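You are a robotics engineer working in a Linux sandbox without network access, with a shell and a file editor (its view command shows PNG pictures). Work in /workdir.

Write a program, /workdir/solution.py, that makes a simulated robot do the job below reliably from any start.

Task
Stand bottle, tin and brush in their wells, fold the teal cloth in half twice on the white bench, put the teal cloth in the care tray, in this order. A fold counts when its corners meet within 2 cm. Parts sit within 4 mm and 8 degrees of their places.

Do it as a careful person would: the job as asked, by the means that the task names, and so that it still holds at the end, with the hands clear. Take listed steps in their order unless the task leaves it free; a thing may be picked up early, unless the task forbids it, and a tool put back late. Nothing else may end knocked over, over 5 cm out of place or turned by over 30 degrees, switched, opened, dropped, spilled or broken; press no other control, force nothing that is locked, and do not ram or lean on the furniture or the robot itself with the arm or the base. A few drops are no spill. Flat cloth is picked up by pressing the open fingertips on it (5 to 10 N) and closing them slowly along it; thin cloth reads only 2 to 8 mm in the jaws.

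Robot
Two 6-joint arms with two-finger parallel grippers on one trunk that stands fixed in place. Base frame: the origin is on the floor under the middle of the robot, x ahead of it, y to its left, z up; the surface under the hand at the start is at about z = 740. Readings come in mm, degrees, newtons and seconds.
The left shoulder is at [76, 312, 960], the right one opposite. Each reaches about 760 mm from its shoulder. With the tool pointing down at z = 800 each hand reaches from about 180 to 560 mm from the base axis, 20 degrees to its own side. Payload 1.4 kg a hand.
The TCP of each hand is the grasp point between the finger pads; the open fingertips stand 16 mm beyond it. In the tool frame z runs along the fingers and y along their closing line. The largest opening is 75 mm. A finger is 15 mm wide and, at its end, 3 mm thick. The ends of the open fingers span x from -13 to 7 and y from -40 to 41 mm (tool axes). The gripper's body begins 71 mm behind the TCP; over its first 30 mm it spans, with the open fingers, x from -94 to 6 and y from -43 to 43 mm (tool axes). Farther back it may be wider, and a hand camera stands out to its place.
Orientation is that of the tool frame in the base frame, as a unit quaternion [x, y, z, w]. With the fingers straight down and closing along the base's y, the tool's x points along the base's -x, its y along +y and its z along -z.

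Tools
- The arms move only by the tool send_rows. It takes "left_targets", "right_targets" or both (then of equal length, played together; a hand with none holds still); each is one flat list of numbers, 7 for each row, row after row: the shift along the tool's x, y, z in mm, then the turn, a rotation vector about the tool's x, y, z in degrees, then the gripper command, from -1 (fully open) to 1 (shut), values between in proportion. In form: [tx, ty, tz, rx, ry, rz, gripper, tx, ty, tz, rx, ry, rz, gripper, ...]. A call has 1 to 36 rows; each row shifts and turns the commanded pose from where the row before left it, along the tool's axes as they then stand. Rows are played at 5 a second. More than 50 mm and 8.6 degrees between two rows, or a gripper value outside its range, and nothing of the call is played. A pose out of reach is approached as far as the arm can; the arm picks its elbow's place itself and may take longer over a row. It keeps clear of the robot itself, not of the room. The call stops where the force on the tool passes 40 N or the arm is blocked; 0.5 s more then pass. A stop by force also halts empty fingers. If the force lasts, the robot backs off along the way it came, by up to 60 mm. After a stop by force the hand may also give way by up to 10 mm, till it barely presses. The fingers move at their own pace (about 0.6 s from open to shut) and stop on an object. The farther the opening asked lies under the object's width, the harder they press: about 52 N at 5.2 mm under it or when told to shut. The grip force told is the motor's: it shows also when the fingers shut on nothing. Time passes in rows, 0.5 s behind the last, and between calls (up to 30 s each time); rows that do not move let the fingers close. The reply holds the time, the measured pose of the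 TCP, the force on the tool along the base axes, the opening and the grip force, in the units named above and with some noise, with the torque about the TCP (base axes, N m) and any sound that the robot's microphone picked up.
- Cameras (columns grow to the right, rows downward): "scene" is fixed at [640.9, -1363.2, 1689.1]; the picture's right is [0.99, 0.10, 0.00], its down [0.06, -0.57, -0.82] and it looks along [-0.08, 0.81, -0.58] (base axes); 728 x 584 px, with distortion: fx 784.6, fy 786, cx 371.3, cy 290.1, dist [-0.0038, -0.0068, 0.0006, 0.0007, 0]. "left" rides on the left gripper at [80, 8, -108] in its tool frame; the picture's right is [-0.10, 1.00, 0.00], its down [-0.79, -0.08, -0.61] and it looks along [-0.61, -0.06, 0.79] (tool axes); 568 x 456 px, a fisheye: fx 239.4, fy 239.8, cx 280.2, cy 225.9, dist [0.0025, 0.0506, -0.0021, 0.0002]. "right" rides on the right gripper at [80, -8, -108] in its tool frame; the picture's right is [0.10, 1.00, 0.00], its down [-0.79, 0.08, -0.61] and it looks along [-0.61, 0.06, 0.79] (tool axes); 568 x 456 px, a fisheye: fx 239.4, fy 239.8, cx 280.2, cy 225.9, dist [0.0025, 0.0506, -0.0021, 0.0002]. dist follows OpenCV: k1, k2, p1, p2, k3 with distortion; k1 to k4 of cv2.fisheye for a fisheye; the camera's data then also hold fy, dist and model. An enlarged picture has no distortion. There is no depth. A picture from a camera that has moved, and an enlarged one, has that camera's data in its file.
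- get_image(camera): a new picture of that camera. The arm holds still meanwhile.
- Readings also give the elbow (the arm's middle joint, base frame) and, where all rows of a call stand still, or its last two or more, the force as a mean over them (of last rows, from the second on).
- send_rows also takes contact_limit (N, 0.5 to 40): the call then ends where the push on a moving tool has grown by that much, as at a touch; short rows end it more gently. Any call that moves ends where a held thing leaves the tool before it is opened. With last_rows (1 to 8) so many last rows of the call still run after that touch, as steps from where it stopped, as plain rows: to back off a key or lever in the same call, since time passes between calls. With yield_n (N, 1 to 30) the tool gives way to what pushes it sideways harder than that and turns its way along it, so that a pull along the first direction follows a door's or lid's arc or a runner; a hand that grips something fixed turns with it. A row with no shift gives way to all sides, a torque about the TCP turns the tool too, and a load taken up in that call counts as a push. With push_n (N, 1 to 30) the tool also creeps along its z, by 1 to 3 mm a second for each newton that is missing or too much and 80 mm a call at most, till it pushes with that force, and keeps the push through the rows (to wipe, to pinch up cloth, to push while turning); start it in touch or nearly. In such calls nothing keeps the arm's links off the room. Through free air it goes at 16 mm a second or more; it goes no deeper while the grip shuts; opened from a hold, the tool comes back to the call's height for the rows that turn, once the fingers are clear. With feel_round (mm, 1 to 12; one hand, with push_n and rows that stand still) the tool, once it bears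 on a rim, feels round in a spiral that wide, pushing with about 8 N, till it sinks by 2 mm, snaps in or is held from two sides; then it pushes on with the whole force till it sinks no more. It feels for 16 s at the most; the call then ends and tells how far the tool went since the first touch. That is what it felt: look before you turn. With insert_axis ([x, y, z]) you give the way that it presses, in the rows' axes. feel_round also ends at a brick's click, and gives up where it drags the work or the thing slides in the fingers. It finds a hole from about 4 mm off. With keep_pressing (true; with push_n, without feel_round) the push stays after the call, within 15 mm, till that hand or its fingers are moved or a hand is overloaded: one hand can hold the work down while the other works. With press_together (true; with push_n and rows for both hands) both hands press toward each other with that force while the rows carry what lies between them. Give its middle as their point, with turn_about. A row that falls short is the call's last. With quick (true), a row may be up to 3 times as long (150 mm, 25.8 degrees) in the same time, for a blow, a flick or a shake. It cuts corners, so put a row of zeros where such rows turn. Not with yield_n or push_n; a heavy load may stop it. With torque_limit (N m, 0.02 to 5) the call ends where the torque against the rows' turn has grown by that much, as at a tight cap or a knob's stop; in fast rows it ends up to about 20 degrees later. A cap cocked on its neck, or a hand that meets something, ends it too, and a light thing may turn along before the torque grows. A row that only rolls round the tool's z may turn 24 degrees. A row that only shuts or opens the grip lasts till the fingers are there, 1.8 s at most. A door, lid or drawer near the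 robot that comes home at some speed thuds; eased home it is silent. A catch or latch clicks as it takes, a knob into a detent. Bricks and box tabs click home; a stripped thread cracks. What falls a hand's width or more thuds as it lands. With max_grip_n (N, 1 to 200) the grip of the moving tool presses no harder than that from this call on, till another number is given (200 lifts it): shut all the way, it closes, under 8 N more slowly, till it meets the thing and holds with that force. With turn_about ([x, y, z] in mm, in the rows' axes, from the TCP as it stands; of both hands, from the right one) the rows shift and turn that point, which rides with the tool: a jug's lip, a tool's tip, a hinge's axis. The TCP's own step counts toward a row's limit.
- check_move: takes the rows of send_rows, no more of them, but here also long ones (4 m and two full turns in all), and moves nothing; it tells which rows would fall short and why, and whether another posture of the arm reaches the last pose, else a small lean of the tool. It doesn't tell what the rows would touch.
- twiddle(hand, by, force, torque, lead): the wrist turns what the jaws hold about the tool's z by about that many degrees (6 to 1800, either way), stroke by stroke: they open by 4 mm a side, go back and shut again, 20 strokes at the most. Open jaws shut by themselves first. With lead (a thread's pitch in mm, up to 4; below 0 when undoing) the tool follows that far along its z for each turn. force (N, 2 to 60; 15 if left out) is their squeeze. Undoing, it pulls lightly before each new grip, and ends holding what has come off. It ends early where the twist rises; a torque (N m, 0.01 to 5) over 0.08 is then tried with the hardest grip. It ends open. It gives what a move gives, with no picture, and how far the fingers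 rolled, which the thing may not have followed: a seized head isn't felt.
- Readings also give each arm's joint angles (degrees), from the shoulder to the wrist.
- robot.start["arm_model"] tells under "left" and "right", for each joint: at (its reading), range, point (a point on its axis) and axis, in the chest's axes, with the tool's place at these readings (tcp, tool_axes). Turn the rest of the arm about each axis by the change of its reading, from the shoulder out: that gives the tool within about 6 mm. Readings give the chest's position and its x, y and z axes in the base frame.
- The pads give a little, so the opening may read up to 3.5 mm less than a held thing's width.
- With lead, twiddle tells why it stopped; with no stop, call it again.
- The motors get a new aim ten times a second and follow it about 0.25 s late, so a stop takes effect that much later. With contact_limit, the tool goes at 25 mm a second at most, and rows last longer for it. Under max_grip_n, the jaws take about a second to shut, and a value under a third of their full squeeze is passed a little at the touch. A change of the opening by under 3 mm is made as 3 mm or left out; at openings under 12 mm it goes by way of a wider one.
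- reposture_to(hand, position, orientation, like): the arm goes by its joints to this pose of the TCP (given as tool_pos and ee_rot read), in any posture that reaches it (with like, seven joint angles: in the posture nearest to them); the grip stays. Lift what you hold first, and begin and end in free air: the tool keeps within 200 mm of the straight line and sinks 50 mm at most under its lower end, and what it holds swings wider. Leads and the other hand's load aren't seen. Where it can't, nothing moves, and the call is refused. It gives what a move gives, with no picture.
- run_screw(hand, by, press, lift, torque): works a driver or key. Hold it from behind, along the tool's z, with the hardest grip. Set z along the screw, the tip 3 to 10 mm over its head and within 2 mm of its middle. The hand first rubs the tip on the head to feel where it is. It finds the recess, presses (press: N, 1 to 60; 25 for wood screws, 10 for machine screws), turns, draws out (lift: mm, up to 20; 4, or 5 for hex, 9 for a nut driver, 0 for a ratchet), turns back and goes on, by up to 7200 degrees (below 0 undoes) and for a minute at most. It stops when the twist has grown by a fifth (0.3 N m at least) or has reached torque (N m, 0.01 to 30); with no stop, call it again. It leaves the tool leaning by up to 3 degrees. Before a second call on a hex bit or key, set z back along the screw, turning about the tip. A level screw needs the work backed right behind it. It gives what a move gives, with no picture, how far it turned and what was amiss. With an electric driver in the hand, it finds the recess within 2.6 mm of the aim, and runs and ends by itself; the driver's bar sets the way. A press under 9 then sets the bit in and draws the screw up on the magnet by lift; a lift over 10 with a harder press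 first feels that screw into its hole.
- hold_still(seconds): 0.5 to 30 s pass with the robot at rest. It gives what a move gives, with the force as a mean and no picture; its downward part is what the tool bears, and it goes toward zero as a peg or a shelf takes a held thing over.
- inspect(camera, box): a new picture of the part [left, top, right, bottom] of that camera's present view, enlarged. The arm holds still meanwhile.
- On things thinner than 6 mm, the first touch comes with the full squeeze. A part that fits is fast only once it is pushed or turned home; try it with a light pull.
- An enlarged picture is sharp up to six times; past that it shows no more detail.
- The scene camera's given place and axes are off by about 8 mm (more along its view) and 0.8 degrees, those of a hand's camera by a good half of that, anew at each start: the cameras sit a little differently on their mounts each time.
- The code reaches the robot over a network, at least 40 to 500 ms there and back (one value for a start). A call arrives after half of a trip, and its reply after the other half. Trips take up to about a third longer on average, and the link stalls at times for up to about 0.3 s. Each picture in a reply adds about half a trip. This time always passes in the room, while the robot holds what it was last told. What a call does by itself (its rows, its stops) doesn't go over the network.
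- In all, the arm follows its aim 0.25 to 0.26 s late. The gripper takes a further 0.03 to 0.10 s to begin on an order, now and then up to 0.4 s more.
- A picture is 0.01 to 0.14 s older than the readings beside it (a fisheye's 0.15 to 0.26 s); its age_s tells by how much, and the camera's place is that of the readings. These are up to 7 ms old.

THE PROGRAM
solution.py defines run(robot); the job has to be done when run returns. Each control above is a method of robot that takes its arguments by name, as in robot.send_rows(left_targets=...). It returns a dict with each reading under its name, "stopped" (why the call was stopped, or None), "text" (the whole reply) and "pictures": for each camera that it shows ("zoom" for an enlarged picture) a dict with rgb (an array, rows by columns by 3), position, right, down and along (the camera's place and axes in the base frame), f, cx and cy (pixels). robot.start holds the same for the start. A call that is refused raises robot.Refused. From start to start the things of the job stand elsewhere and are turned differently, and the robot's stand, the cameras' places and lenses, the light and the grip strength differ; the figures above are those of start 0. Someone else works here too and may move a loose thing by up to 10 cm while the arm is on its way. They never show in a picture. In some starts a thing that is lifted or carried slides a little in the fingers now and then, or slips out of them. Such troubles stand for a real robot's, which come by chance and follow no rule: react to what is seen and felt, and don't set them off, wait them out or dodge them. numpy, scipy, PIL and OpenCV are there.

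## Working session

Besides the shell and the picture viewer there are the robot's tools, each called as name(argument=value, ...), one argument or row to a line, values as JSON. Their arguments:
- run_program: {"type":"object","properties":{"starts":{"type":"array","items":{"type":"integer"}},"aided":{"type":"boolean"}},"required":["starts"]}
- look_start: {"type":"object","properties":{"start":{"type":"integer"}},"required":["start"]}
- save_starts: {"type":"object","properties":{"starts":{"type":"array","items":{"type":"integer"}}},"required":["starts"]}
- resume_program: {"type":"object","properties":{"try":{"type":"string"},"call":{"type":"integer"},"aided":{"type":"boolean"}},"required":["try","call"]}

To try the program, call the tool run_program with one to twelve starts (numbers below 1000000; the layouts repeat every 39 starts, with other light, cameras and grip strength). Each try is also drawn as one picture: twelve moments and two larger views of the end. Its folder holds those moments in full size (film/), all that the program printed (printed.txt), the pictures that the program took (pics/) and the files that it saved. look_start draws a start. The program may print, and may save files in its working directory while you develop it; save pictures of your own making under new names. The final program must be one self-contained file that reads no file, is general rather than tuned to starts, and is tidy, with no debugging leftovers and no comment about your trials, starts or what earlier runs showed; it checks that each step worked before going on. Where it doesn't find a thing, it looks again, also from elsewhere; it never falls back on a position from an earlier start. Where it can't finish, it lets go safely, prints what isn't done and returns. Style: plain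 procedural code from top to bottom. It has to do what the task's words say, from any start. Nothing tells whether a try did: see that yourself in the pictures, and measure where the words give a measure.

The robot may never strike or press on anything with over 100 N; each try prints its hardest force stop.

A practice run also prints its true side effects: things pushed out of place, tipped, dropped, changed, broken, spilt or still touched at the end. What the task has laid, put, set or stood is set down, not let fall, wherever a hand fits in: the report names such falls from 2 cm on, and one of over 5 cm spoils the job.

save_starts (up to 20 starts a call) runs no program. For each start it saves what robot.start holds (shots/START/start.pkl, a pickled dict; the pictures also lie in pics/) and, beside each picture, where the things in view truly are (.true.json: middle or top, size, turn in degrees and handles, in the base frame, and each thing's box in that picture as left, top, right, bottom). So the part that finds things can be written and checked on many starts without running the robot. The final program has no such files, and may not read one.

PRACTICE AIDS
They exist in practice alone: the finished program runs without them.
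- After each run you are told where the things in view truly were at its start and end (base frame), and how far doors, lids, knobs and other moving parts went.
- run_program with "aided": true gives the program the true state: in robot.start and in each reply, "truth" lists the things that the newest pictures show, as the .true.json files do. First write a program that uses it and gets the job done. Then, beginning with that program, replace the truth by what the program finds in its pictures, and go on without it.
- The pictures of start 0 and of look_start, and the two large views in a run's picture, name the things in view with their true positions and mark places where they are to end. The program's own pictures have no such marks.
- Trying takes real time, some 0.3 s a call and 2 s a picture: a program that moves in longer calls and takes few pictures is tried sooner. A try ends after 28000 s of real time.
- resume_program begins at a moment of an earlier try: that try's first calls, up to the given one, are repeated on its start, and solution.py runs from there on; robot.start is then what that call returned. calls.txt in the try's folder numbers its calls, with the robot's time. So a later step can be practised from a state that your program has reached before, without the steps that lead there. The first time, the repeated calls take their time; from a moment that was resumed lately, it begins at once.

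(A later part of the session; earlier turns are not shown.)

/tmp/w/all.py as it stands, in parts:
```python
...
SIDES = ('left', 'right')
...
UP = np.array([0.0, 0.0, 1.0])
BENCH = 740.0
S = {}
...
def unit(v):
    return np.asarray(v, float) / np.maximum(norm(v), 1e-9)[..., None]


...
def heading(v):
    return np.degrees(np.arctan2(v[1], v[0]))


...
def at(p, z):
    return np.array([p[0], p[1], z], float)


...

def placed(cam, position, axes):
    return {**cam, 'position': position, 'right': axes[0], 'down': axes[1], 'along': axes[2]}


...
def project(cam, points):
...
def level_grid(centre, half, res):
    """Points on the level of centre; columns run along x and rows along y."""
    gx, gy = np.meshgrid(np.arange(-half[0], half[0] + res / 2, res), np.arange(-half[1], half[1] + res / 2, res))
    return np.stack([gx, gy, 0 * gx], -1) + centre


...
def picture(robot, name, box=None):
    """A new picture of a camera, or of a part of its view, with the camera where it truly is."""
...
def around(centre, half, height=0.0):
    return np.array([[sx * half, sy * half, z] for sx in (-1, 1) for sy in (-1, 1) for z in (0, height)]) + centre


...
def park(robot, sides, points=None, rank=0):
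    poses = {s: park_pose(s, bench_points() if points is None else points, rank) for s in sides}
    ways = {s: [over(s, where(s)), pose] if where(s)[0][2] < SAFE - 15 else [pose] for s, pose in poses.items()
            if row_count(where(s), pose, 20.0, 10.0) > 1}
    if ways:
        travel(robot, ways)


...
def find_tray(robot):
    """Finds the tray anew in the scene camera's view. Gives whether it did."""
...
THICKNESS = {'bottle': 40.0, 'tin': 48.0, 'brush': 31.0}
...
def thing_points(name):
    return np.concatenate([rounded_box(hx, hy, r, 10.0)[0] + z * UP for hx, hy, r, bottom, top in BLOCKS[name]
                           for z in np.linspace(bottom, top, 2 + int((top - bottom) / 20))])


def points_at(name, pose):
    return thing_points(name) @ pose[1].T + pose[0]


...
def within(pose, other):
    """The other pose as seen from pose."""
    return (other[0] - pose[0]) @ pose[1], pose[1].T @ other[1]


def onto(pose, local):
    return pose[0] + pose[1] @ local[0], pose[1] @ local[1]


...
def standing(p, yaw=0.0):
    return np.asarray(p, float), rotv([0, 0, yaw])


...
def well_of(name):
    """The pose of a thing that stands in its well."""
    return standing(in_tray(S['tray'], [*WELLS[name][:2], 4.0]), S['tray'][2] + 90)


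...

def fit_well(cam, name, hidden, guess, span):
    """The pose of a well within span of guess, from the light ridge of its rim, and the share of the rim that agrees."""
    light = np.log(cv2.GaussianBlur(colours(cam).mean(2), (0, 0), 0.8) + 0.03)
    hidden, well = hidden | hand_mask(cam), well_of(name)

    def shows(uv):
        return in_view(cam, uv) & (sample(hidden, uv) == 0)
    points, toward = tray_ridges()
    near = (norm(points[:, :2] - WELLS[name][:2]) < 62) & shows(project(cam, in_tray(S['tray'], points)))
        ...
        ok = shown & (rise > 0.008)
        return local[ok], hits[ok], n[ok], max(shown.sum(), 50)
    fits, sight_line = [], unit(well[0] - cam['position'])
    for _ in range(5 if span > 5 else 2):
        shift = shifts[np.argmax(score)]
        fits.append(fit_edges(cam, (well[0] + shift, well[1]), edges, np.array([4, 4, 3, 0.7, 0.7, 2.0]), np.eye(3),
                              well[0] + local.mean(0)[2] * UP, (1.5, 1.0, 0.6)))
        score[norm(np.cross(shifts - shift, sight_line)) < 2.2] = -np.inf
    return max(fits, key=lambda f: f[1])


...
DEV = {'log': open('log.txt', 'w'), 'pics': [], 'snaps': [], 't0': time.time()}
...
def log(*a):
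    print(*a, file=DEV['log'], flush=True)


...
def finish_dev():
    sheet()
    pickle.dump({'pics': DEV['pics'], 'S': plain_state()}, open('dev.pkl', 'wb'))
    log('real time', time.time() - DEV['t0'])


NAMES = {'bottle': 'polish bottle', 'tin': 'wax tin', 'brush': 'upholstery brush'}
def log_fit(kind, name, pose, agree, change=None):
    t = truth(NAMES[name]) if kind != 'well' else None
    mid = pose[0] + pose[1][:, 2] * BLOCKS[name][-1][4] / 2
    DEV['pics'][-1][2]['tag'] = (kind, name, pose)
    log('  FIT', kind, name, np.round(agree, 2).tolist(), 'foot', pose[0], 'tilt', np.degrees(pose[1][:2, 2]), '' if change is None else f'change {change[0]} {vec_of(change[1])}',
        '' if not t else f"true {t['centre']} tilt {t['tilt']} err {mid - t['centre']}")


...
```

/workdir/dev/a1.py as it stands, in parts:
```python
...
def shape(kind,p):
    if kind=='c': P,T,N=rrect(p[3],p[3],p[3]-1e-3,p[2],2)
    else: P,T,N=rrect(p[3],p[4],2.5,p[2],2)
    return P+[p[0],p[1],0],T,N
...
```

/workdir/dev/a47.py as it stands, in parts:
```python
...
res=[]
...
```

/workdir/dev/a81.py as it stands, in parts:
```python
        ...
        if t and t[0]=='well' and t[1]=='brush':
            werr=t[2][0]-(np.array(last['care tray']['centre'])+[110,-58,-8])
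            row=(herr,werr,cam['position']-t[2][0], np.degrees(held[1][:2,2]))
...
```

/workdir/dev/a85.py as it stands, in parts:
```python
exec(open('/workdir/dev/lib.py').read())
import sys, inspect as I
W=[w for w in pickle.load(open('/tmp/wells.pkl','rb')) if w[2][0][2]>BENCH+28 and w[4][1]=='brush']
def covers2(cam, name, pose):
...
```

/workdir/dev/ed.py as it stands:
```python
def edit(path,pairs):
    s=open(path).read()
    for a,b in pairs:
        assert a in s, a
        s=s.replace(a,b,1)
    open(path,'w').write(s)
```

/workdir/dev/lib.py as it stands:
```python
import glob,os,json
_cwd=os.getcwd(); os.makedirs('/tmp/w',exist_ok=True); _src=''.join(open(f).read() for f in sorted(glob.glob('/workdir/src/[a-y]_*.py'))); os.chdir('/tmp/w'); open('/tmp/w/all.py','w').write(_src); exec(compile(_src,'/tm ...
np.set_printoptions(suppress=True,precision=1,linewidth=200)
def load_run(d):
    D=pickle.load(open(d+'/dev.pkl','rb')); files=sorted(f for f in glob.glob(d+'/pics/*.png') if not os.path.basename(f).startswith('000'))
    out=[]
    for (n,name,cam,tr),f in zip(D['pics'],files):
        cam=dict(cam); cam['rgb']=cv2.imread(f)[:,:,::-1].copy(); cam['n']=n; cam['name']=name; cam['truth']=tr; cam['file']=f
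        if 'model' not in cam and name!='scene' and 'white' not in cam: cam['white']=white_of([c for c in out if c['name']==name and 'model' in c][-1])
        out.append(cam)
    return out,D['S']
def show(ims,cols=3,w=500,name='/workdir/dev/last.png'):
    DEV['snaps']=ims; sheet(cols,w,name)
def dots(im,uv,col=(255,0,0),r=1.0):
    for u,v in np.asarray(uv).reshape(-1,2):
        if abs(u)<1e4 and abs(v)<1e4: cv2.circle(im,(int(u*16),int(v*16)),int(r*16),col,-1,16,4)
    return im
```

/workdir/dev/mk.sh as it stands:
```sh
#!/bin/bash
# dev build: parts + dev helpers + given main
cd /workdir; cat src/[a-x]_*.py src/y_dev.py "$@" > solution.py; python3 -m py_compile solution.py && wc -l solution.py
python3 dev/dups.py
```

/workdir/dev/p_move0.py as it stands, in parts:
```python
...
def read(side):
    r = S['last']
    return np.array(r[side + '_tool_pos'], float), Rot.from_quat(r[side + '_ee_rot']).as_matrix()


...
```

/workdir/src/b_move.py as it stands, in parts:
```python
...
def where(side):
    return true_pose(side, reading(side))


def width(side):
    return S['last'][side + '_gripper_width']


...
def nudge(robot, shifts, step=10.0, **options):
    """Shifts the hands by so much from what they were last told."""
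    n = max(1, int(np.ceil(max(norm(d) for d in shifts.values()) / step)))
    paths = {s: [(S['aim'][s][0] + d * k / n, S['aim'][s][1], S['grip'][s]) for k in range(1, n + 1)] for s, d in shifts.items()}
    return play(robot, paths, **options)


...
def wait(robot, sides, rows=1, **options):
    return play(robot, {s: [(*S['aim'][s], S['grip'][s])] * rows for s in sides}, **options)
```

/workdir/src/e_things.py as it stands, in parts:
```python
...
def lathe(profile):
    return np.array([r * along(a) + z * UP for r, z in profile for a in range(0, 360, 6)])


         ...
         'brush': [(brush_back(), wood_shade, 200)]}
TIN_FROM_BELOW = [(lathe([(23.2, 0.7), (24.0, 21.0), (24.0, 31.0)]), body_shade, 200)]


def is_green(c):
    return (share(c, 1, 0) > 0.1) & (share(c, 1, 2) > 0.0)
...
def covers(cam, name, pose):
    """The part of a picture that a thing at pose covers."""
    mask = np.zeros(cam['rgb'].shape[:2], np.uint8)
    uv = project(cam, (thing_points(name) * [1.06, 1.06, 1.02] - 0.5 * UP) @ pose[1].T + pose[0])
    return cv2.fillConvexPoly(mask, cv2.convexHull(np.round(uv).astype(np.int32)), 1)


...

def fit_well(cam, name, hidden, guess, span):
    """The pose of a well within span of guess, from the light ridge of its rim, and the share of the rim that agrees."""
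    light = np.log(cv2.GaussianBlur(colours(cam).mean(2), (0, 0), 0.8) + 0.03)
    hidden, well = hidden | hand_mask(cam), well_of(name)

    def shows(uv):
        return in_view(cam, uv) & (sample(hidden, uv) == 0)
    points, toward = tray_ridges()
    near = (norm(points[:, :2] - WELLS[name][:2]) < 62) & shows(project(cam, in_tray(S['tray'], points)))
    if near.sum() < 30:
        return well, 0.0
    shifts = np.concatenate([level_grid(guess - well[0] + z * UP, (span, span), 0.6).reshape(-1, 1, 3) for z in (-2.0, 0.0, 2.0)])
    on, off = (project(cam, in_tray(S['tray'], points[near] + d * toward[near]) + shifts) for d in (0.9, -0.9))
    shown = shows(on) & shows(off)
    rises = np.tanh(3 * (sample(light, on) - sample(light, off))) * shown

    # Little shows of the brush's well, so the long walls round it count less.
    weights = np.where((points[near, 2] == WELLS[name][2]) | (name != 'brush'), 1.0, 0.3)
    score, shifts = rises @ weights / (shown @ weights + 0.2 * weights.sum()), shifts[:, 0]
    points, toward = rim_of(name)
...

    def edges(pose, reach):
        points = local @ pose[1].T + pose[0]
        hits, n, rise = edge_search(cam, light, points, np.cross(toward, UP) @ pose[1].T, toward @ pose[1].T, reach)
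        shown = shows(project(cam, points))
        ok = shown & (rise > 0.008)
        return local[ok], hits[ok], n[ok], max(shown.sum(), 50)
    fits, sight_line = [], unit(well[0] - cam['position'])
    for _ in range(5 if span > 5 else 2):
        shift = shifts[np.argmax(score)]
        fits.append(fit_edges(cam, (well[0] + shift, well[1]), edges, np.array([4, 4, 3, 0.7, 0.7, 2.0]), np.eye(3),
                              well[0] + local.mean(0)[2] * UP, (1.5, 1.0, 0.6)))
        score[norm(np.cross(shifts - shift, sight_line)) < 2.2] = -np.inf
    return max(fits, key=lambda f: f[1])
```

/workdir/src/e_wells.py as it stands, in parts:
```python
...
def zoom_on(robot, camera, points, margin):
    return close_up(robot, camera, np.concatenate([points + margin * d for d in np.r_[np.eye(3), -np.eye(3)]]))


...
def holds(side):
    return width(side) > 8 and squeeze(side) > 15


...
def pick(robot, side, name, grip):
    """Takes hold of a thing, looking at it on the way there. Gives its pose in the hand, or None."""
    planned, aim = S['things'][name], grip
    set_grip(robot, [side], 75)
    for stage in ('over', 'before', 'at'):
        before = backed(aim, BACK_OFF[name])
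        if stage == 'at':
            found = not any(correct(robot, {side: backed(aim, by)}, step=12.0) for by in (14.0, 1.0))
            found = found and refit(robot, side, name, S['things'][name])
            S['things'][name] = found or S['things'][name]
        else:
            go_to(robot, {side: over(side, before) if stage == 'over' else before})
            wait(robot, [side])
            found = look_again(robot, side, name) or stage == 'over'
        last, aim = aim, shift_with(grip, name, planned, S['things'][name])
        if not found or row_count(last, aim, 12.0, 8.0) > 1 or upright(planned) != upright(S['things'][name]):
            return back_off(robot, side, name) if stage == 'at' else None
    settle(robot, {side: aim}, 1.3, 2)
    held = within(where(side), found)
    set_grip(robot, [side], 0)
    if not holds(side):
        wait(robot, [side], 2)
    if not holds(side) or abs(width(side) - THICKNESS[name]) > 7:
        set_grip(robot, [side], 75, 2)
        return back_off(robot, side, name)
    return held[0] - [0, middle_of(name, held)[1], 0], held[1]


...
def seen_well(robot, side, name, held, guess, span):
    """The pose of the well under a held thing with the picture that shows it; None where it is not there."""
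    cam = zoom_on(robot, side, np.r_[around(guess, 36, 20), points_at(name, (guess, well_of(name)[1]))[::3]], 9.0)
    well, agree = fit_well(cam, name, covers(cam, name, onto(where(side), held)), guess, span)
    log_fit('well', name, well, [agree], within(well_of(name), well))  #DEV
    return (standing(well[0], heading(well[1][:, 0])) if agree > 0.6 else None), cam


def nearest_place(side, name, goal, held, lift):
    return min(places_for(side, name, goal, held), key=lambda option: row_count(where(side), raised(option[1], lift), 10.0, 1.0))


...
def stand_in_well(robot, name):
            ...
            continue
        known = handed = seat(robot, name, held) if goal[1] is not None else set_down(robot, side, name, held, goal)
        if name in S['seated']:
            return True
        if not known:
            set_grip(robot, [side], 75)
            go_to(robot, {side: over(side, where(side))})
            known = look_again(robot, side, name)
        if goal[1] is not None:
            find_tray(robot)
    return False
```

View /workdir/dev/last.png

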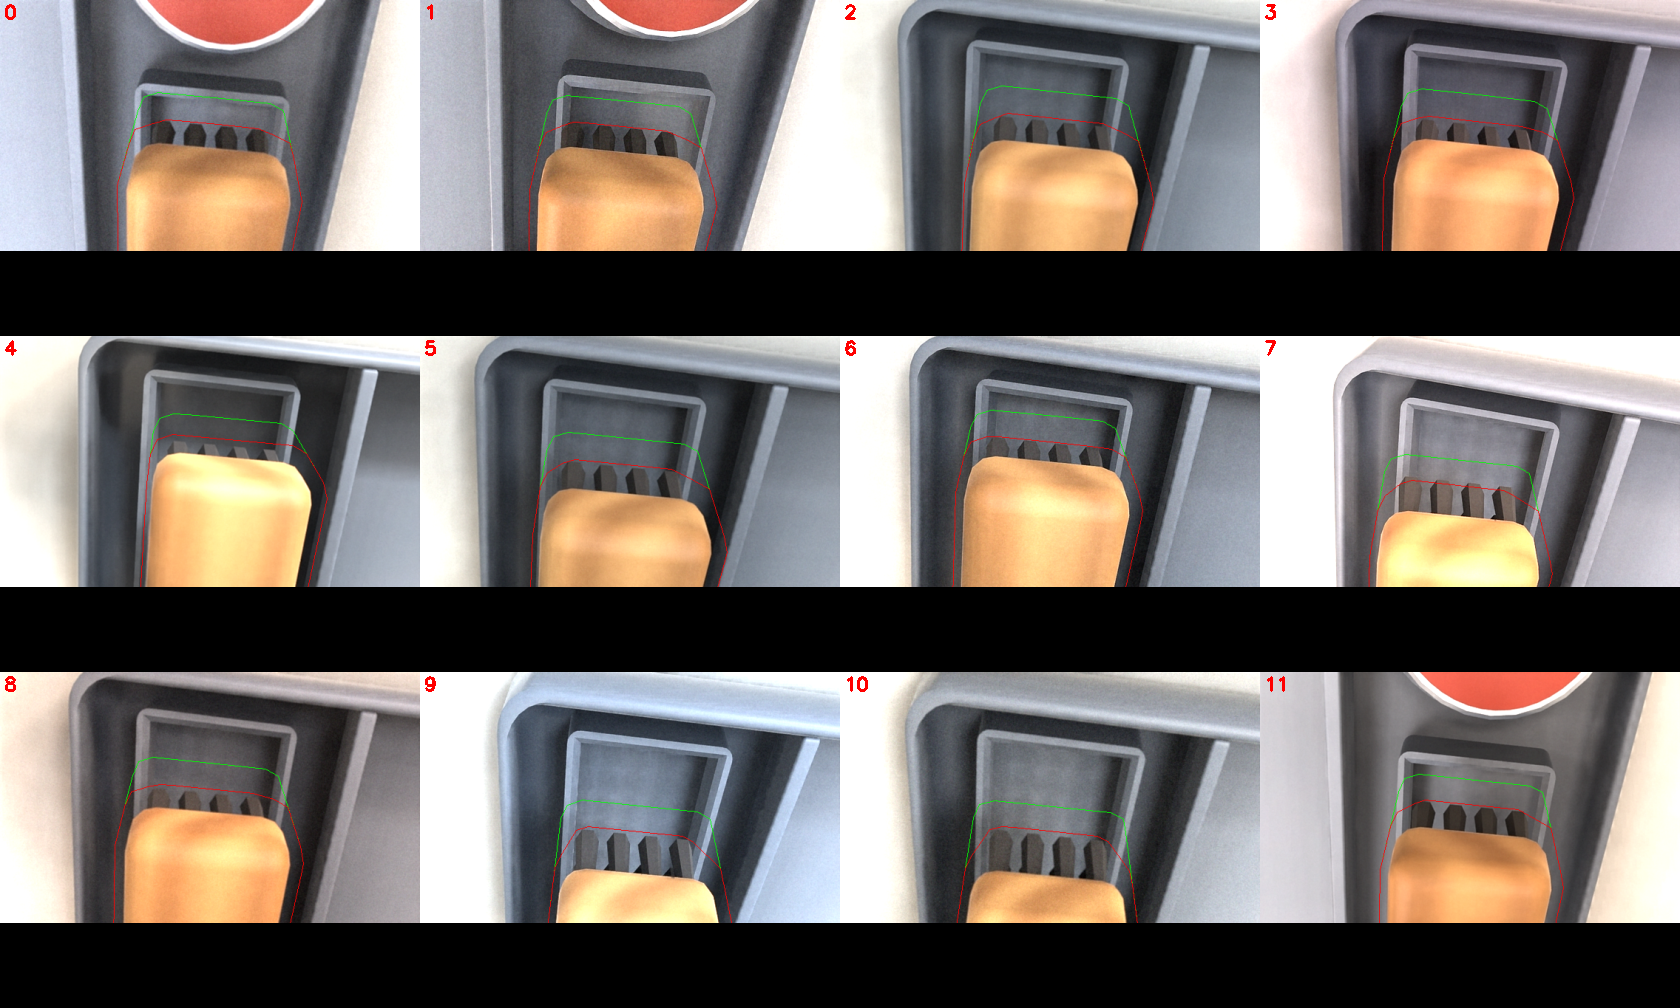

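```bash
cd /workdir && grep -n "seen_well\|covers(" src/*.py; cat > dev/a86.py <<'E'
exec(open('/workdir/dev/lib.py').read())
import sys, inspect as I
W=[w for w in pickle.load(open('/tmp/wells.pkl','rb')) if w[2][0][2]>BENCH+28 and w[4][1]=='brush']
def covers2(cam, name, pose):
    mask = np.zeros(cam['rgb'].shape[:2], np.uint8)
    points = thing_points(name)
    if name == 'brush':
        points[points[:, 2] == 0] *= 0.9
    uv = project(cam, (points * [1.06, 1.06, 1.02] - 0.5 * UP) @ pose[1].T + pose[0])
    return cv2.fillConvexPoly(mask, cv2.convexHull(np.round(uv).astype(np.int32)), 1)
exec(I.getsource(fit_well).replace("def fit_well(","def fit_all(").replace("return max(fits, key=lambda f: f[1])","return fits"))
part=int(sys.argv[1]); res=[]
for k,(d,c,held,tray,t) in enumerate(W):
    if k%2!=part: continue
    D=pickle.load(open(d+'/dev.pkl','rb')); last={}
    for n,nm,cam,tr in D['pics']:
        if n<=c['n']: last.update(tr)
    if 'care tray' not in last: continue
    c=dict(c); c['rgb']=cv2.imread(c['file'])[:,:,::-1].copy(); S['tray']=tray; name=t[1]
    g=well_of(name)[0]
    herr=held[0]+held[1][:,2]*18-np.array(last[NAMES['brush']]['centre'])
    tw=np.array(last['care tray']['centre'])+[110,-58.5,-8]
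    ahead=unit(at(c['position']-g,0.0))
    row=[[(a,*(w[0]-g),*(w[0]-tw-herr)) for w,a in fit_all(c,name,f(c,name,held),g,9.0)] for f in (covers,covers2)]
    res.append((d,np.array(row),ahead))
pickle.dump(res,open(f'/tmp/f{part}.pkl','wb'))
E
(python3 dev/a86.py 0 & python3 dev/a86.py 1; wait); python3 - <<'E'
import pickle,numpy as np
np.set_printoptions(suppress=True,precision=2,linewidth=200)
R=pickle.load(open('/tmp/f0.pkl','rb'))+pickle.load(open('/tmp/f1.pkl','rb')); print(len(R))
for m in (0,1):
  for pen in (0,0.01,0.02,0.03,0.05):
    E=[]
    for d,row,ah in R:
        f=row[m]; b=f[np.argmax(f[:,0]-pen*np.abs(f[:,3]))]; E.append((b[0],b[3],b[4],b[5]*np.sign(ah[1]),b[6]))
    E=np.array(E); print(m,pen,'mean',E.mean(0),'sd',E.std(0),'min agree',E[:,0].min().round(2),'max|y|',np.sort(np.abs(E[:,3]-E[:,3].mean()))[-4:])
E
```

```text
src/e_things.py:188:def covers(cam, name, pose):
src/e_wells.py:245:def seen_well(robot, side, name, held, guess, span):
src/e_wells.py:248:    well, agree = fit_well(cam, name, covers(cam, name, onto(where(side), held)), guess, span)
src/e_wells.py:262:        well = seen_well(robot, side, name, held, well_of(name)[0], 9.0)[0] if there else None
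src/f_cloth.py:10:            ok &= sample(cv2.dilate(covers(cam, name, pose), np.ones((15, 15))), project(cam, rim)) == 0
114
0 0 mean [ 0.92  2.09 -0.26 -0.79 -0.06] sd [0.07 1.74 0.38 0.71 1.51] min agree 0.49 max|y| [1.45 1.72 2.82 4.1 ]
0 0.01 mean [ 0.92  2.09 -0.26 -0.79 -0.06] sd [0.07 1.74 0.39 0.71 1.51] min agree 0.49 max|y| [1.45 1.72 2.82 4.1 ]
0 0.02 mean [ 0.92  2.09 -0.26 -0.79 -0.06] sd [0.07 1.74 0.39 0.71 1.51] min agree 0.49 max|y| [1.45 1.72 2.82 4.1 ]
0 0.03 mean [ 0.91  1.99 -0.26 -0.8  -0.16] sd [0.07 1.74 0.4  0.72 1.71] min agree 0.49 max|y| [1.43 1.71 2.81 4.11]
0 0.05 mean [ 0.91  1.9  -0.25 -0.89 -0.25] sd [0.07 1.76 0.4  1.19 1.83] min agree 0.49 max|y| [ 1.62  2.72  4.2  10.03]
1 0 mean [ 0.94  2.17 -0.27 -0.79  0.02] sd [0.04 1.78 0.37 0.6  1.6 ] min agree 0.78 max|y| [1.42 1.5  2.08 2.19]
1 0.01 mean [ 0.94  2.17 -0.27 -0.79  0.02] sd [0.04 1.78 0.37 0.6  1.6 ] min agree 0.78 max|y| [1.42 1.5  2.08 2.19]
1 0.02 mean [ 0.94  2.17 -0.27 -0.79  0.02] sd [0.04 1.78 0.37 0.6  1.6 ] min agree 0.78 max|y| [1.42 1.5  2.08 2.19]
1 0.03 mean [ 0.94  2.17 -0.27 -0.79  0.02] sd [0.04 1.78 0.37 0.6  1.6 ] min agree 0.78 max|y| [1.42 1.5  2.08 2.19]
1 0.05 mean [ 0.93  2.02 -0.21 -0.81 -0.13] sd [0.05 1.75 0.61 0.6  1.86] min agree 0.69 max|y| [1.43 1.52 2.06 2.18]
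```

```bash
cd /workdir && cat src/g_run.py; grep -n "^def " src/f_cloth.py; grep -v '#DEV' src/f_cloth.py | sed -n '/^def fold_once/,$p' | head -5; grep -v '#DEV' src/f_cloth.py | tail -215; grep -n "def play" -A32 src/b_move.py; grep -h "TEXT" runs/093_start3008/log.txt | cut -c1-250
```

```text
# ---------------------------------------------------------------- the job

STEPS = ['stand the bottle in its well', 'stand the tin in its well', 'stand the brush in its well',
         'fold the cloth in half', 'fold it in half again', 'put it in the tray']


def do_job(robot):
    """Does the steps in their order as far as they work, and strikes those that did from the list."""
    if not get_bearings(robot):
        return
    for name in WELLS:
        find_thing(robot, name)
    for name in WELLS:
        if not stand_in_well(robot, name):
            return
        log('DONE', name, S['last']['t'])  #DEV
        del S['to do'][0]
    log_cloth('surveyed')  #DEV
    del S['to do'][:fold_and_stow(robot)]


def let_go(robot):
    """Lowers whatever the hands still hold till it bears on something, opens them and takes them out of the way."""
    for side in SIDES:
        if squeeze(side) > 15 and width(side) > 0.5:
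            take_up([side])
            nudge(robot, {side: min(BENCH + 8 - fingertips(side)[2], -1.0) * UP}, contact_limit=15)
            set_grip(robot, [side], 75, 2)
            move(robot, {side: leaned(side, backed(where(side), 70), 0.0, 12)}, step=12)
    park(robot, SIDES)


def run(robot):
    begin(robot)
    S['to do'] = list(STEPS)
    try:
        do_job(robot)
    except Exception as trouble:
        print('Had to stop early:', repr(trouble))
    let_go(robot)
    print('Not done: ' + '; '.join(S['to do']) if S['to do'] else 'The job is done.')
5:def outline_in(cam):
14:def edge_line(outline, guess, inward, half, depth=40.0):
26:def crossing(a, b):
30:def corner_near(outline, guess, one, other, half):
41:def spot_cloth(robot, rank):
48:def measure_cloth(cam):
70:def cloth_axes():
77:def count_folds(robot):
89:def ruffles():
98:def bench_edge():
109:def plies(side):
114:def fingertips(side):
119:def tips_at(point, yaw, pitch=0.0, tilt=0.0):
125:def pitch_for(side, point, yaw, tilt=0.0, wish=0.0):
137:def reach_to(side, point, yaw, tilt=0.0, wish=0.0):
143:def angles_of(R):
149:def carry(robot, tracks, step=16.0, opening=None):
171:def press(robot, poses, opening, push):
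180:def lift_off(robot, sides, by):
191:def pinch(robot, edges, opening, push, tilt, lead):
209:def pat(robot, tracks):
216:def lies_still(robot):
225:def outline_round(robot, side, point):
231:def edge_point(robot, side, point, inward):
238:def hover(robot, edges, opening):
248:def take_edges(robot, edges, opening, push, lead, least):
265:def slide(robot, points, shift):
280:def lay_ready(robot):
297:def first_fold(robot):
358:def lifts_all(robot, side, point, inward, yaw):
374:def second_fold(robot):
422:def smooth(robot):
444:def stow_way(start):
453:def scoop(robot, side, point, yaw, inward, opening=30.0):
468:def stow_cloth(robot):
500:def lies_in_tray(robot):
513:def fold_and_stow(robot):
        c, edge = S['corners'], bench_edge()
        S['work'] = np.array([max(470, edge + 178), max(130, S['tray'][1] + TRAY_HALF[1] + 232), BENCH])
        shift = np.array([max(max(255, edge + 25) - c[:2, 0].min(), 0), S['work'][1] - c[:, 1].mean(), 0])
        if shift[0] < 10 and abs(shift[1]) < 25:
            break
        points = [c.mean(0) + unit(shift) * lead + [-back, 0, 0] for lead in (125, 90, 50, 0) for back in (0, 25, 50)]
        slide(robot, points, shift + 3 * unit(shift))
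        S['corners'] = c + shift
        if count_folds(robot) != 0:
            return False
    return True


def first_fold(robot):
    """Lays the near corners on the far ones with both hands."""
    opening, inset = 40.0, 10.0
    if not lay_ready(robot):
        return
    ahead, left = cloth_axes()

    def edges_at(corners):
        return {s: (corner - SIGN[s] * inset * left, ahead, heading(ahead) - 90 * SIGN[s]) for s, corner in zip(SIDES, corners)}
    if not hover(robot, edges_at(S['corners']), opening):
        return
    corners = [corner_near(outline_round(robot, s, corner), corner, ahead, -SIGN[s] * left, 22.0) for s, corner in zip(SIDES, S['corners'])]
    corners = [afar if near is None else near for near, afar in zip(corners, S['corners'])]
    if not take_edges(robot, edges_at(corners), opening, 9, 1.5, 1.5):
        return
    half = norm(fingertips('left') - fingertips('right')) / 2 - 0.25
    aside = (fingertips('left') + fingertips('right') - sum(corners)) @ left / 2 - 4
    lift_off(robot, SIDES, 30)
    start = (fingertips('left') + fingertips('right')) / 2
    end = S['work'] + [-250, 0, 120]
    end[0] = min(end[0], start[0] - 10) if start[0] > 235 else end[0]
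    carry(robot, {s: [(p + [0, SIGN[s] * half, 0], -90 * SIGN[s]) for p in (at((start + end) / 2, BENCH + 80), end)] for s in SIDES})
    far = {s: at(end + [255, SIGN[s] * CLOTH_SIDE / 2, 0], CLOTH_LEVEL) for s in SIDES}
    outline = outline_in(zoom_on(robot, 'scene', np.array(list(far.values())), 100.0))
    seen = {s: corner_near(outline, far[s], along(180), along(-90 * SIGN[s]), 35.0) for s in SIDES}
    shifts = [seen[s] - far[s] for s in SIDES if seen[s] is not None] or [np.zeros(3)]
    far = {s: far[s] + shifts[0] if seen[s] is None else seen[s] for s in SIDES}
    S['corners'] = np.array([far['left'] - [170, 0, 0], far['right'] - [170, 0, 0], far['right'], far['left']])

    # The pinched corners trail the fingers by a tail, which is the shorter the more cloth lies spread ahead of them.
    spread = {s: (far[s] - fingertips(s))[0] - 250 if seen[s] is not None else 0.0 for s in SIDES}
    tails = {s: tail - np.clip(spread[s] - 3, 0, 20) for s, tail in zip(SIDES, (36.0, 26.0))}

    def way(points, trailing=True):
        left = unit(far['left'] - far['right'])
        ahead, middle = np.cross(left, UP), at(far['left'] + far['right'], 2 * BENCH) / 2
        return {s: [(middle + (a - trailing * tails[s]) * ahead + (aside + SIGN[s] * half) * left + h * UP, heading(ahead) - 90 * SIGN[s])
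                    for a, h in points] for s in SIDES}
    carry(robot, way([(-155, 130), (-92, 94), (-38, 46)]))
    for s in SIDES:
        seen = corner_near(outline_in(picture(robot, s)), far[s], along(180), along(-90 * SIGN[s]), 18.0)
        far[s] = seen if seen is not None and norm(seen - far[s]) < 25 else far[s]
    settle(robot, carry(robot, way([(-8, 16), (0, 8.5)])), 1.5, 2)
    set_grip(robot, SIDES, 24)

    # The fingers stroke the tails out and press the creases of the pinch flat.
    carry(robot, way([(2, 10), (2, 32)], False), 6.0)
    pat(robot, way([(-21, 32)], False))


def lifts_all(robot, side, point, inward, yaw):
    """Lifts a pinched edge, and lays it back if a layer stays behind. Gives whether all came along."""
    tips = at(fingertips(side), BENCH)
    lift_off(robot, [side], 45)
    carry(robot, {side: [(tips + 30 * inward + 60 * UP, yaw)]})
    rim = cloth_rim(close_up(robot, 'scene', around(point + 40 * inward + 20 * UP, 100)))[0] - point
    behind = rim[np.abs(rim @ np.cross(inward, UP)) < 15] @ inward
    if np.min(behind, initial=99) > 30:
        return True
    carry(robot, {side: [(tips + 5 * inward + 35 * UP, yaw), (tips - 4 * inward + 9 * UP, yaw)]})
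    set_grip(robot, [side], 24)
    carry(robot, {side: [(at(point, BENCH + height) - 12 * inward, yaw) for height in (9, 55)]}, 6.0)
    return False


def second_fold(robot):
    """Lays the right end of the folded cloth on its left end."""
    side, across, opening = 'left', 82.0, 46.0
    ahead, left = cloth_axes()
    yaw, c = heading(ahead), S['corners']
    point = c[2] - across * ahead
    if not hover(robot, {side: (point, left, yaw)}, opening):
        return
    point = edge_point(robot, side, point, left)
    spots = take_edges(robot, {side: (point, left, yaw)}, opening, 10, 10.0, 3.7)
    if not spots or not lifts_all(robot, side, point, left, yaw):
        return
    across = (c[2] - spots[side]) @ ahead
    drag = max(c[3][1] - max(185, S['tray'][1] + TRAY_HALF[1] + 390), 10)
    end = at(c[3] - across * ahead - drag * left, BENCH)
    carry(robot, {side: [(end + y * left + h * UP, yaw) for y, h in ((-280, 55), (-260, 70), (-190, 80))]})

    # The hand's camera tells where the left end has been drawn to.
    cam, corner = picture(robot, side), end + across * ahead
    seen, line = corner_near(outline_in(cam), corner, -ahead, -left, 30.0), edge_line(outline_in(cam), end, -left, 70.0)
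    if seen is not None and line is not None:
        corner, left = on_level(cam, project(cam, seen), BENCH + 9) - 3.5 * ahead, -line[1]
        ahead = np.cross(left, UP)
    end, yaw = at(corner - across * ahead, BENCH), heading(ahead)
    S['corners'] = c + at(end - 86 * left - c.mean(0), 0)

    # A quick, steep landing keeps the loose corners spread; it is aimed short and low by what the arm trails.
    def way(points):
        return {side: [(end + x * ahead + y * left + h * UP, yaw) for x, y, h in points]}
    p, R = carry(robot, way([(0, -119, 68), (-2, -59, 47), (-3, -40.5, 16), (-3, -38, 5)]), 20.0)[side]
    settle(robot, {side: (p + 3 * ahead + 2 * left + 7 * UP, R)}, 1.5, 2)
    set_grip(robot, [side], 24)
    carry(robot, way([(0, -19, 14), (0, -4, 15), (0, 11, 17), (0, 11, 50)]), 6.0)

    # A stroke along the edge runs out what the inner layers have humped up under the corner.
    settle(robot, carry(robot, way([(across - 70, -16, 40), (across - 70, -16, 12.5)])), 1.5, 2)
    carry(robot, way([(across - 20, -16, 12.5)]), 7.0)
    pat(robot, way([(across - 20, -16, 12.5)]))


def smooth(robot):
    """Strokes out a corner that the second fold has left turned over. Gives whether the cloth then lies folded twice."""
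    side = 'left'
    for low in (17, 14, 12):
        rough, c = ruffles(), S['corners']
        if len(rough) < 450:
            break
        ahead, left = cloth_axes()
        near = (c[3] - rough.mean(0)) @ ahead > 55
        corner, inward, yaw = at(c[0 if near else 3], BENCH), ahead if near else -ahead, heading(ahead)
        way = [corner + a * inward - b * left + h * UP for a, b, h in ((163 - 4 * low, 120, low), (89 - 2 * low, 65, low), (25, 20, 27), (15, -5, 33))]
        set_grip(robot, [side], 14)
        go_to(robot, {side: reach_to(side, at(way[0], BENCH + 70), yaw)})
        settle(robot, carry(robot, {side: [(way[0], yaw)]}), 1.5, 2)
        carry(robot, {side: [(p, yaw) for p in way[1:]]}, 7.0)
        carry(robot, {side: [(at(way[-1], BENCH + 70), yaw)]})
        if count_folds(robot) != 2:
            return False
    return True


def stow_way(start):
    """The fingertips' points and tilts from start over the tray's wall and along the middle of the cloth's place."""
    wall = TRAY_HALF[1]
    aside, gap = (start - in_tray(S['tray'], [-34, wall, 0])) @ rotv([0, 0, S['tray'][2]])[:, :2]
    way = [(0.9, wall + gap - 15, 20, 55), (0.4, wall + gap - 65, 40, 45), (0, wall + 0.3 * gap, 50, 45), (0, wall + 10, 59, 45),
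           (0, 40, 59, 45), (0, -20, 54, 45), (0, -64, 44, 45), (0, -64, 17, 45)]
    return [(in_tray(S['tray'], [-34 + part * aside, across, height]), tilt) for part, across, height, tilt in way]


def scoop(robot, side, point, yaw, inward, opening=30.0):
    """Slides the lower finger of the tilted hand under a crease and shuts the jaws on all its layers."""
    R = tool(yaw, 0, 62)
    pose = at(point, BENCH) - 14 * inward - R @ [-1.0, -opening / 2 - 3.5, 16.0], R
    set_grip(robot, [side], opening)
    move(robot, {side: [raised(pose, 40), raised(pose, 6)]})
    settle(robot, {side: raised(pose, 4)}, 0.7, 3)
    nudge(robot, {side: -9 * UP}, step=3)
    nudge(robot, {side: 36 * inward}, step=4)
    p, R = S['aim'][side]
    play(robot, {side: [(p - R[:, 1] * (opening - max(w, 6)) / 2, R, grip_for(w)) for w in (25, 20, 15, 11, 0, 0)]})
    take_up([side])


def stow_cloth(robot):
    """Draws the folded cloth by its last crease over the tray's wall into the tray."""
    side = 'right'
    if not find_tray(robot):
        return
    crease = (S['corners'][1:3].mean(0) - at(S['tray'], BENCH)) @ along(S['tray'][2] + 90)
    if crease < TRAY_HALF[1]:
        point = at(S['corners'][1:3].mean(0), TRAY_FLOOR + 10) + 30 * along(S['tray'][2] + 90)
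        return slide(robot, [point], in_tray(S['tray'], [-34, -62, 14]) - point)
    if not smooth(robot):
        return
    ahead, left = cloth_axes()
    yaw, turn, c = heading(ahead), S['tray'][2], S['corners']
    point = (c[1] + c[2]) / 2

    def merit(skew):
        gap, room = way_gap(side, [tips_at(p, turn - skew, 0, tilt) for p, tilt in [(point + 14 * UP, 62)] + stow_way(point + 20 * left)], 8)
        return min(gap - 14, room - 12, 0) - 0.01 * skew
    skew = max(range(0, 36, 5), key=merit)
    if not hover(robot, {side: (point, left, yaw)}, 30.0):
        return
    scoop(robot, side, edge_point(robot, side, point, left), yaw - skew, left)
    if plies(side) > 2.5:
        carry(robot, {side: [(p, turn - skew, tilt) for p, tilt in stow_way(fingertips(side))]}, 14.0)
    set_grip(robot, [side], 24)
    out = fingertips(side) - 22 * along(turn + 90) + 16 * UP
    carry(robot, {side: [(out, turn - skew, 40), (at(out, BENCH + 90) - 10 * along(turn + 90), turn - skew, 20)]})
    S['corners'] = S['corners'] + in_tray(S['tray'], [-34, 0, 0]) - at(c.mean(0), BENCH)


def lies_in_tray(robot):
    """Whether the folded cloth lies inside the walls of its place in the tray."""
    for rank in range(2):
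        cam = spot_cloth(robot, rank)
        if cam is not None:
            rim = (on_level(cam, project(cam, cloth_rim(cam)[0]), BENCH + 12) - in_tray(S['tray'], [-34, 0, 0])) @ rotv([0, 0, S['tray'][2]])
            if np.abs(rim[:, :2] - [0, 7]).max() < 122 and np.abs(rim[:, 0]).max() < 116 and np.ptp(rim[:, :2], axis=0).min() > 140:
                return True
    return False


def fold_and_stow(robot):
    """Folds the cloth twice and lays it in the tray, measuring it after each step. Gives how many of these steps are done."""
    steps, attempts, done = (first_fold, second_fold, stow_cloth), [0, 0, 0], 0
    folds = count_folds(robot)
    while folds is not None and attempts[folds] < 3:
        done = folds
        steps[folds](robot)
        attempts[folds] += 1
        if folds == 2 and lies_in_tray(robot):
            return 3
        folds = count_folds(robot)
    return done
43:def play(robot, paths, **options):
44-    """Plays rows (reading's place, axes, grip) on one hand or both. Gives why they ended early, or None."""
45-    n = max(len(rows) for rows in paths.values())
46-    paths = {s: rows + rows[-1:] * (n - len(rows)) for s, rows in paths.items()}
47-    for first in range(0, n, 36):
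48-        targets = {}
49-        for s, rows in paths.items():
50-            p, R = S['aim'][s]
51-            flat = []
52-            for p1, R1, g in rows[first:first + 36]:
53-                flat += [*(R.T @ (p1 - p)), *vec_of(R.T @ R1), g]
54-                p, R = p1, R1
55-            targets[s + '_targets'] = [round(float(x), 4) for x in flat]
56-            S['aim'][s], S['grip'][s] = (p, R), g
57-        why = note(robot.send_rows(**targets, **options))['stopped']
58-        log_play(paths, options)  #DEV
59-        if not why and 'push_n' not in options and any(norm(reading(s)[0] - S['aim'][s][0]) > 30 for s in paths):
60-            why = 'fell short'
61-        if why or 'push_n' in options:
62-            take_up(paths)
63-        if why:
64-            return why
65-    return None
66-
67-
68-def take_up(sides, part=1.0):
69-    """Draws what the hands are believed to be told toward what they read."""
70-    for s in sides:
71-        (p, R), (p1, R1) = S['aim'][s], reading(s)
72-        S['aim'][s] = p + part * (p1 - p), R @ rotv(part * vec_of(R.T @ R1))
73-
74-
75-def row_count(a, b, step, turn):
```

```bash
cd /workdir && python3 - <<'E'
import sys; sys.path.insert(0,'dev')
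from ed import edit
edit('src/e_things.py',[
("""    mask = np.zeros(cam['rgb'].shape[:2], np.uint8)
    uv = project(cam, (thing_points(name) * [1.06, 1.06, 1.02] - 0.5 * UP) @ pose[1].T + pose[0])
""","""    mask, points = np.zeros(cam['rgb'].shape[:2], np.uint8), thing_points(name)
    if name == 'brush':
        points[points[:, 2] == 0] *= BRISTLE_SPREAD
    uv = project(cam, (points * [1.06, 1.06, 1.02] - 0.5 * UP) @ pose[1].T + pose[0])
"""),
("""TIN_FROM_BELOW = [(lathe([(23.2, 0.7), (24.0, 21.0), (24.0, 31.0)]), body_shade, 200)]
""","""TIN_FROM_BELOW = [(lathe([(23.2, 0.7), (24.0, 21.0), (24.0, 31.0)]), body_shade, 200)]
# The share of the brush's length and width that the ends of its bristles take up.
BRISTLE_SPREAD = 0.9
"""),
('''def fit_well(cam, name, hidden, guess, span):
    """The pose of a well within span of guess, from the light ridge of its rim, and the share of the rim that agrees."""''',
'''def fit_well(cam, name, hidden, span=9.0):
    """The pose of a well within span of its place, from the light ridge of its rim, and the share of the rim that agrees."""'''),
("level_grid(guess - well[0] + z * UP, (span, span), 0.6)","level_grid(z * UP, (span, span), 0.6)"),
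("for _ in range(5 if span > 5 else 2):","for _ in range(5):"),
])
s=open('src/e_wells.py').read()
a=s.index('def seen_well('); b=s.index('def nearest_place(')
print(s[a:b])
s=s[:a]+'''def seen_well(robot, side, name, held):
    """The pose of the well under a held thing, from higher up where the thing hides too much of it; None where it is not there."""
    for rise in (0, 14):
        if rise:
            nudge(robot, {side: rise * UP}, step=7.0)
            wait(robot, [side])
        cam = zoom_on(robot, side, np.r_[around(well_of(name)[0], 36, 20), points_at(name, well_of(name))[::3]], 9.0)
        well, agree = fit_well(cam, name, covers(cam, name, onto(where(side), held)))
        log_fit('well', name, well, [agree], within(well_of(name), well))  #DEV
        if agree > 0.6:
            return standing(well[0], heading(well[1][:, 0]))
    return None


'''+s[b:]
open('src/e_wells.py','w').write(s)
edit('src/e_wells.py',[
("seen_well(robot, side, name, held, well_of(name)[0], 9.0)[0] if there","seen_well(robot, side, name, held) if there"),
("""    if not holds(side) or abs(width(side) - THICKNESS[name]) > 7:
""","""    if not holds(side) or abs(width(side) - THICKNESS[name]) > 7:
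        print(f'The fingers got no proper hold of the {name}.')
"""),
("""    if not holds(side):
        S['things'][name] = standing(""","""    if not holds(side):
        print(f'The {name} has slipped out of the fingers.')
        S['things'][name] = standing("""),
("""        if goal[1] is not None:
            find_tray(robot)
""","""        if goal[1] is not None:
            print(f'The {name} is not in its well yet.')
            find_tray(robot)
"""),
])
edit('src/f_cloth.py',[
("""        done = folds
        steps[folds](robot)
""","""        done = folds
        if attempts[folds]:
            print(f'Trying again to {S["to do"][folds]}.')
        steps[folds](robot)
"""),
])
E
grep -n "def wait" -A8 src/b_move.py; grep -n "FIT well\|FIT held" runs/093_start3008/log.txt | cut -c1-150 | head -30; grep -n "left the\|slid\|slip" runs/093_start3008/log.txt | cut -c1-260
# a dev main that forces the second look, to exercise it
cat > dev/m42.py <<'E'


job = run
_fit_well = fit_well


def fit_well(cam, name, hidden, span=9.0):
    well, agree = _fit_well(cam, name, hidden, span)
    DEV['looks'] = DEV.get('looks', 0) + 1
    log('LOOK', name, DEV['looks'], agree, well[0])
    return well, 0.0 if DEV['looks'] % 2 else agree


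def fold_and_stow(robot):
    park(robot, SIDES)
    picture(robot, 'scene')
    return 0


def run(robot):
    try:
        job(robot)
    finally:
        finish_dev()
E
dev/mk.sh dev/m42.py
```

```text
def seen_well(robot, side, name, held, guess, span):
    """The pose of the well under a held thing with the picture that shows it; None where it is not there."""
    cam = zoom_on(robot, side, np.r_[around(guess, 36, 20), points_at(name, (guess, well_of(name)[1]))[::3]], 9.0)
    well, agree = fit_well(cam, name, covers(cam, name, onto(where(side), held)), guess, span)
    log_fit('well', name, well, [agree], within(well_of(name), well))  #DEV
    return (standing(well[0], heading(well[1][:, 0])) if agree > 0.6 else None), cam



169:def wait(robot, sides, rows=1, **options):
170-    return play(robot, {s: [(*S['aim'][s], S['grip'][s])] * rows for s in sides}, **options)
90:  FIT held bottle [0.75, 0.75] foot [656.8 191.4 770.1] tilt [ 0.8 -0.2] change [0.  1.4 0.3] [-0.2 -0.3  0. ] true [645.0, 182.0, 827.0] tilt 2 er
99:  FIT held bottle [0.96, 0.96] foot [455.8 -20.9 778. ] tilt [-0.3  0.1] change [-0.6  0.3  0. ] [ 0.2  0.2 -0. ] true [445.0, -30.0, 834.0] tilt 1
129:  FIT held bottle [1.0, 1.0] foot [448.5 -21.6 771. ] tilt [1.  0.3] change [-1.2  0.8  0.3] [-0.  -0.  -0.3] true [439.0, -33.0, 825.0] tilt 2 er
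134:  FIT held bottle [0.19, 0.95] foot [470.3 -53.6 743.1] tilt [2.3 1.8] change [ -3.9  -7.7 -39.9] [-3.6  1.8  0.1] true [462.0, -63.0, 799.0] tilt
138:  FIT held bottle [0.97, 0.97] foot [462.6 -57.4 772.4] tilt [3.6 2.4] change [-0.1 -0.2 -0.1] [0.2 0.2 0.1] true [456.0, -67.0, 827.0] tilt 5 err
147:  FIT held bottle [0.92, 0.92] foot [ 612.5 -283.7  777.8] tilt [ 0.2 -0.1] change [-0.5  0.5 -0.2] [ 0.  0. -0.] true [603.0, -293.0, 835.0] tilt
149:  FIT well bottle [0.83] foot [ 612.9 -284.5  745. ] tilt [0.  0.4] change [-0.3 -0.1  1. ] [0.  0.4 0. ] 
191:  FIT held tin [0.79, 0.79] foot [414.3 188.  761.3] tilt [ 0.8 -0.8] change [ 0.7  1.7 -0.4] [ 0.  0. -0.] true [403.0, 177.0, 778.0] tilt 1 err 
221:  FIT held tin [0.9, 0.9] foot [436.5  58.  761. ] tilt [1.7 0.4] change [-1.7 -0.4 -1. ] [-0.4  0.2  0.1] true [427.0, 45.0, 773.0] tilt 2 err [1
258:  FIT held tin [0.99, 0.99] foot [421.6  19.8 760.2] tilt [2.2 0.1] change [-1.2  1.1 -1.1] [-0.1 -0.1 -0.1] true [412.0, 7.0, 774.0] tilt 2 err [
267:  FIT held tin [0.93, 0.93] foot [ 611.8 -342.7  779.8] tilt [ 0.1 -0.2] change [-0.3 -0.1  0. ] [ 0.1  0.  -0. ] true [605.0, -351.0, 796.0] tilt
269:  FIT well tin [0.93] foot [ 611.7 -344.   743.1] tilt [0.3 0.2] change [-1.7  0.4 -0.9] [0.3 0.2 0. ] 
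310:  FIT held brush [1.0, 1.0] foot [377.3 330.5 760. ] tilt [ 1.3 -0.9] change [-0.1  1.2  1.8] [ 0.2 -0.1  0.1] true [368.0, 318.0, 779.0] tilt 1 e
319:  FIT held brush [1.0, 1.0] foot [455.5 -20.4 761.4] tilt [-0.1 -0.1] change [-0.8  0.4 -1.2] [-0.2 -0.1  0.1] true [446.0, -28.0, 778.0] tilt 1 e
347:  FIT held brush [1.0, 1.0] foot [454.  -17.  763.7] tilt [0.8 0.5] change [-0.   1.2  0.8] [0.  0.3 0. ] true [444.0, -30.0, 779.0] tilt 1 err [1
356:  FIT held brush [1.0, 1.0] foot [ 611.1 -424.8  781.9] tilt [-8.9  1.7] change [-0.  -0.3  0.3] [-0.3 -0.3  0.1] true [602.0, -431.0, 798.0] tilt
358:  FIT well brush [0.84] foot [ 610.8 -426.1  742.6] tilt [-0.  0.] change [-2.4  0.3 -1.4] [-0.   0.  -0.1] 
194:  #146 t191.7 l n4 p[440.3  56.9 805.2] d[1.7 0.2 1.1] dR[-0.2 -0.1 -0.1] F[1.6 0.1 0.3] w0.0 g40.1  stopped in row 4 (left hand): the held thing left the tool; the commanded pose is now the measured one
222:  #168 t222.2 r n5 p[408.6 -13.3 801.9] d[ 3.   3.2 -5.9] dR[-0.5  0.4 -0.2] F[ 0.   0.7 -0.9] w0.0 g40.6  stopped in row 5 (right hand): the held thing left the tool; the commanded pose is now the measured one
2472 solution.py
duplicates: []
```

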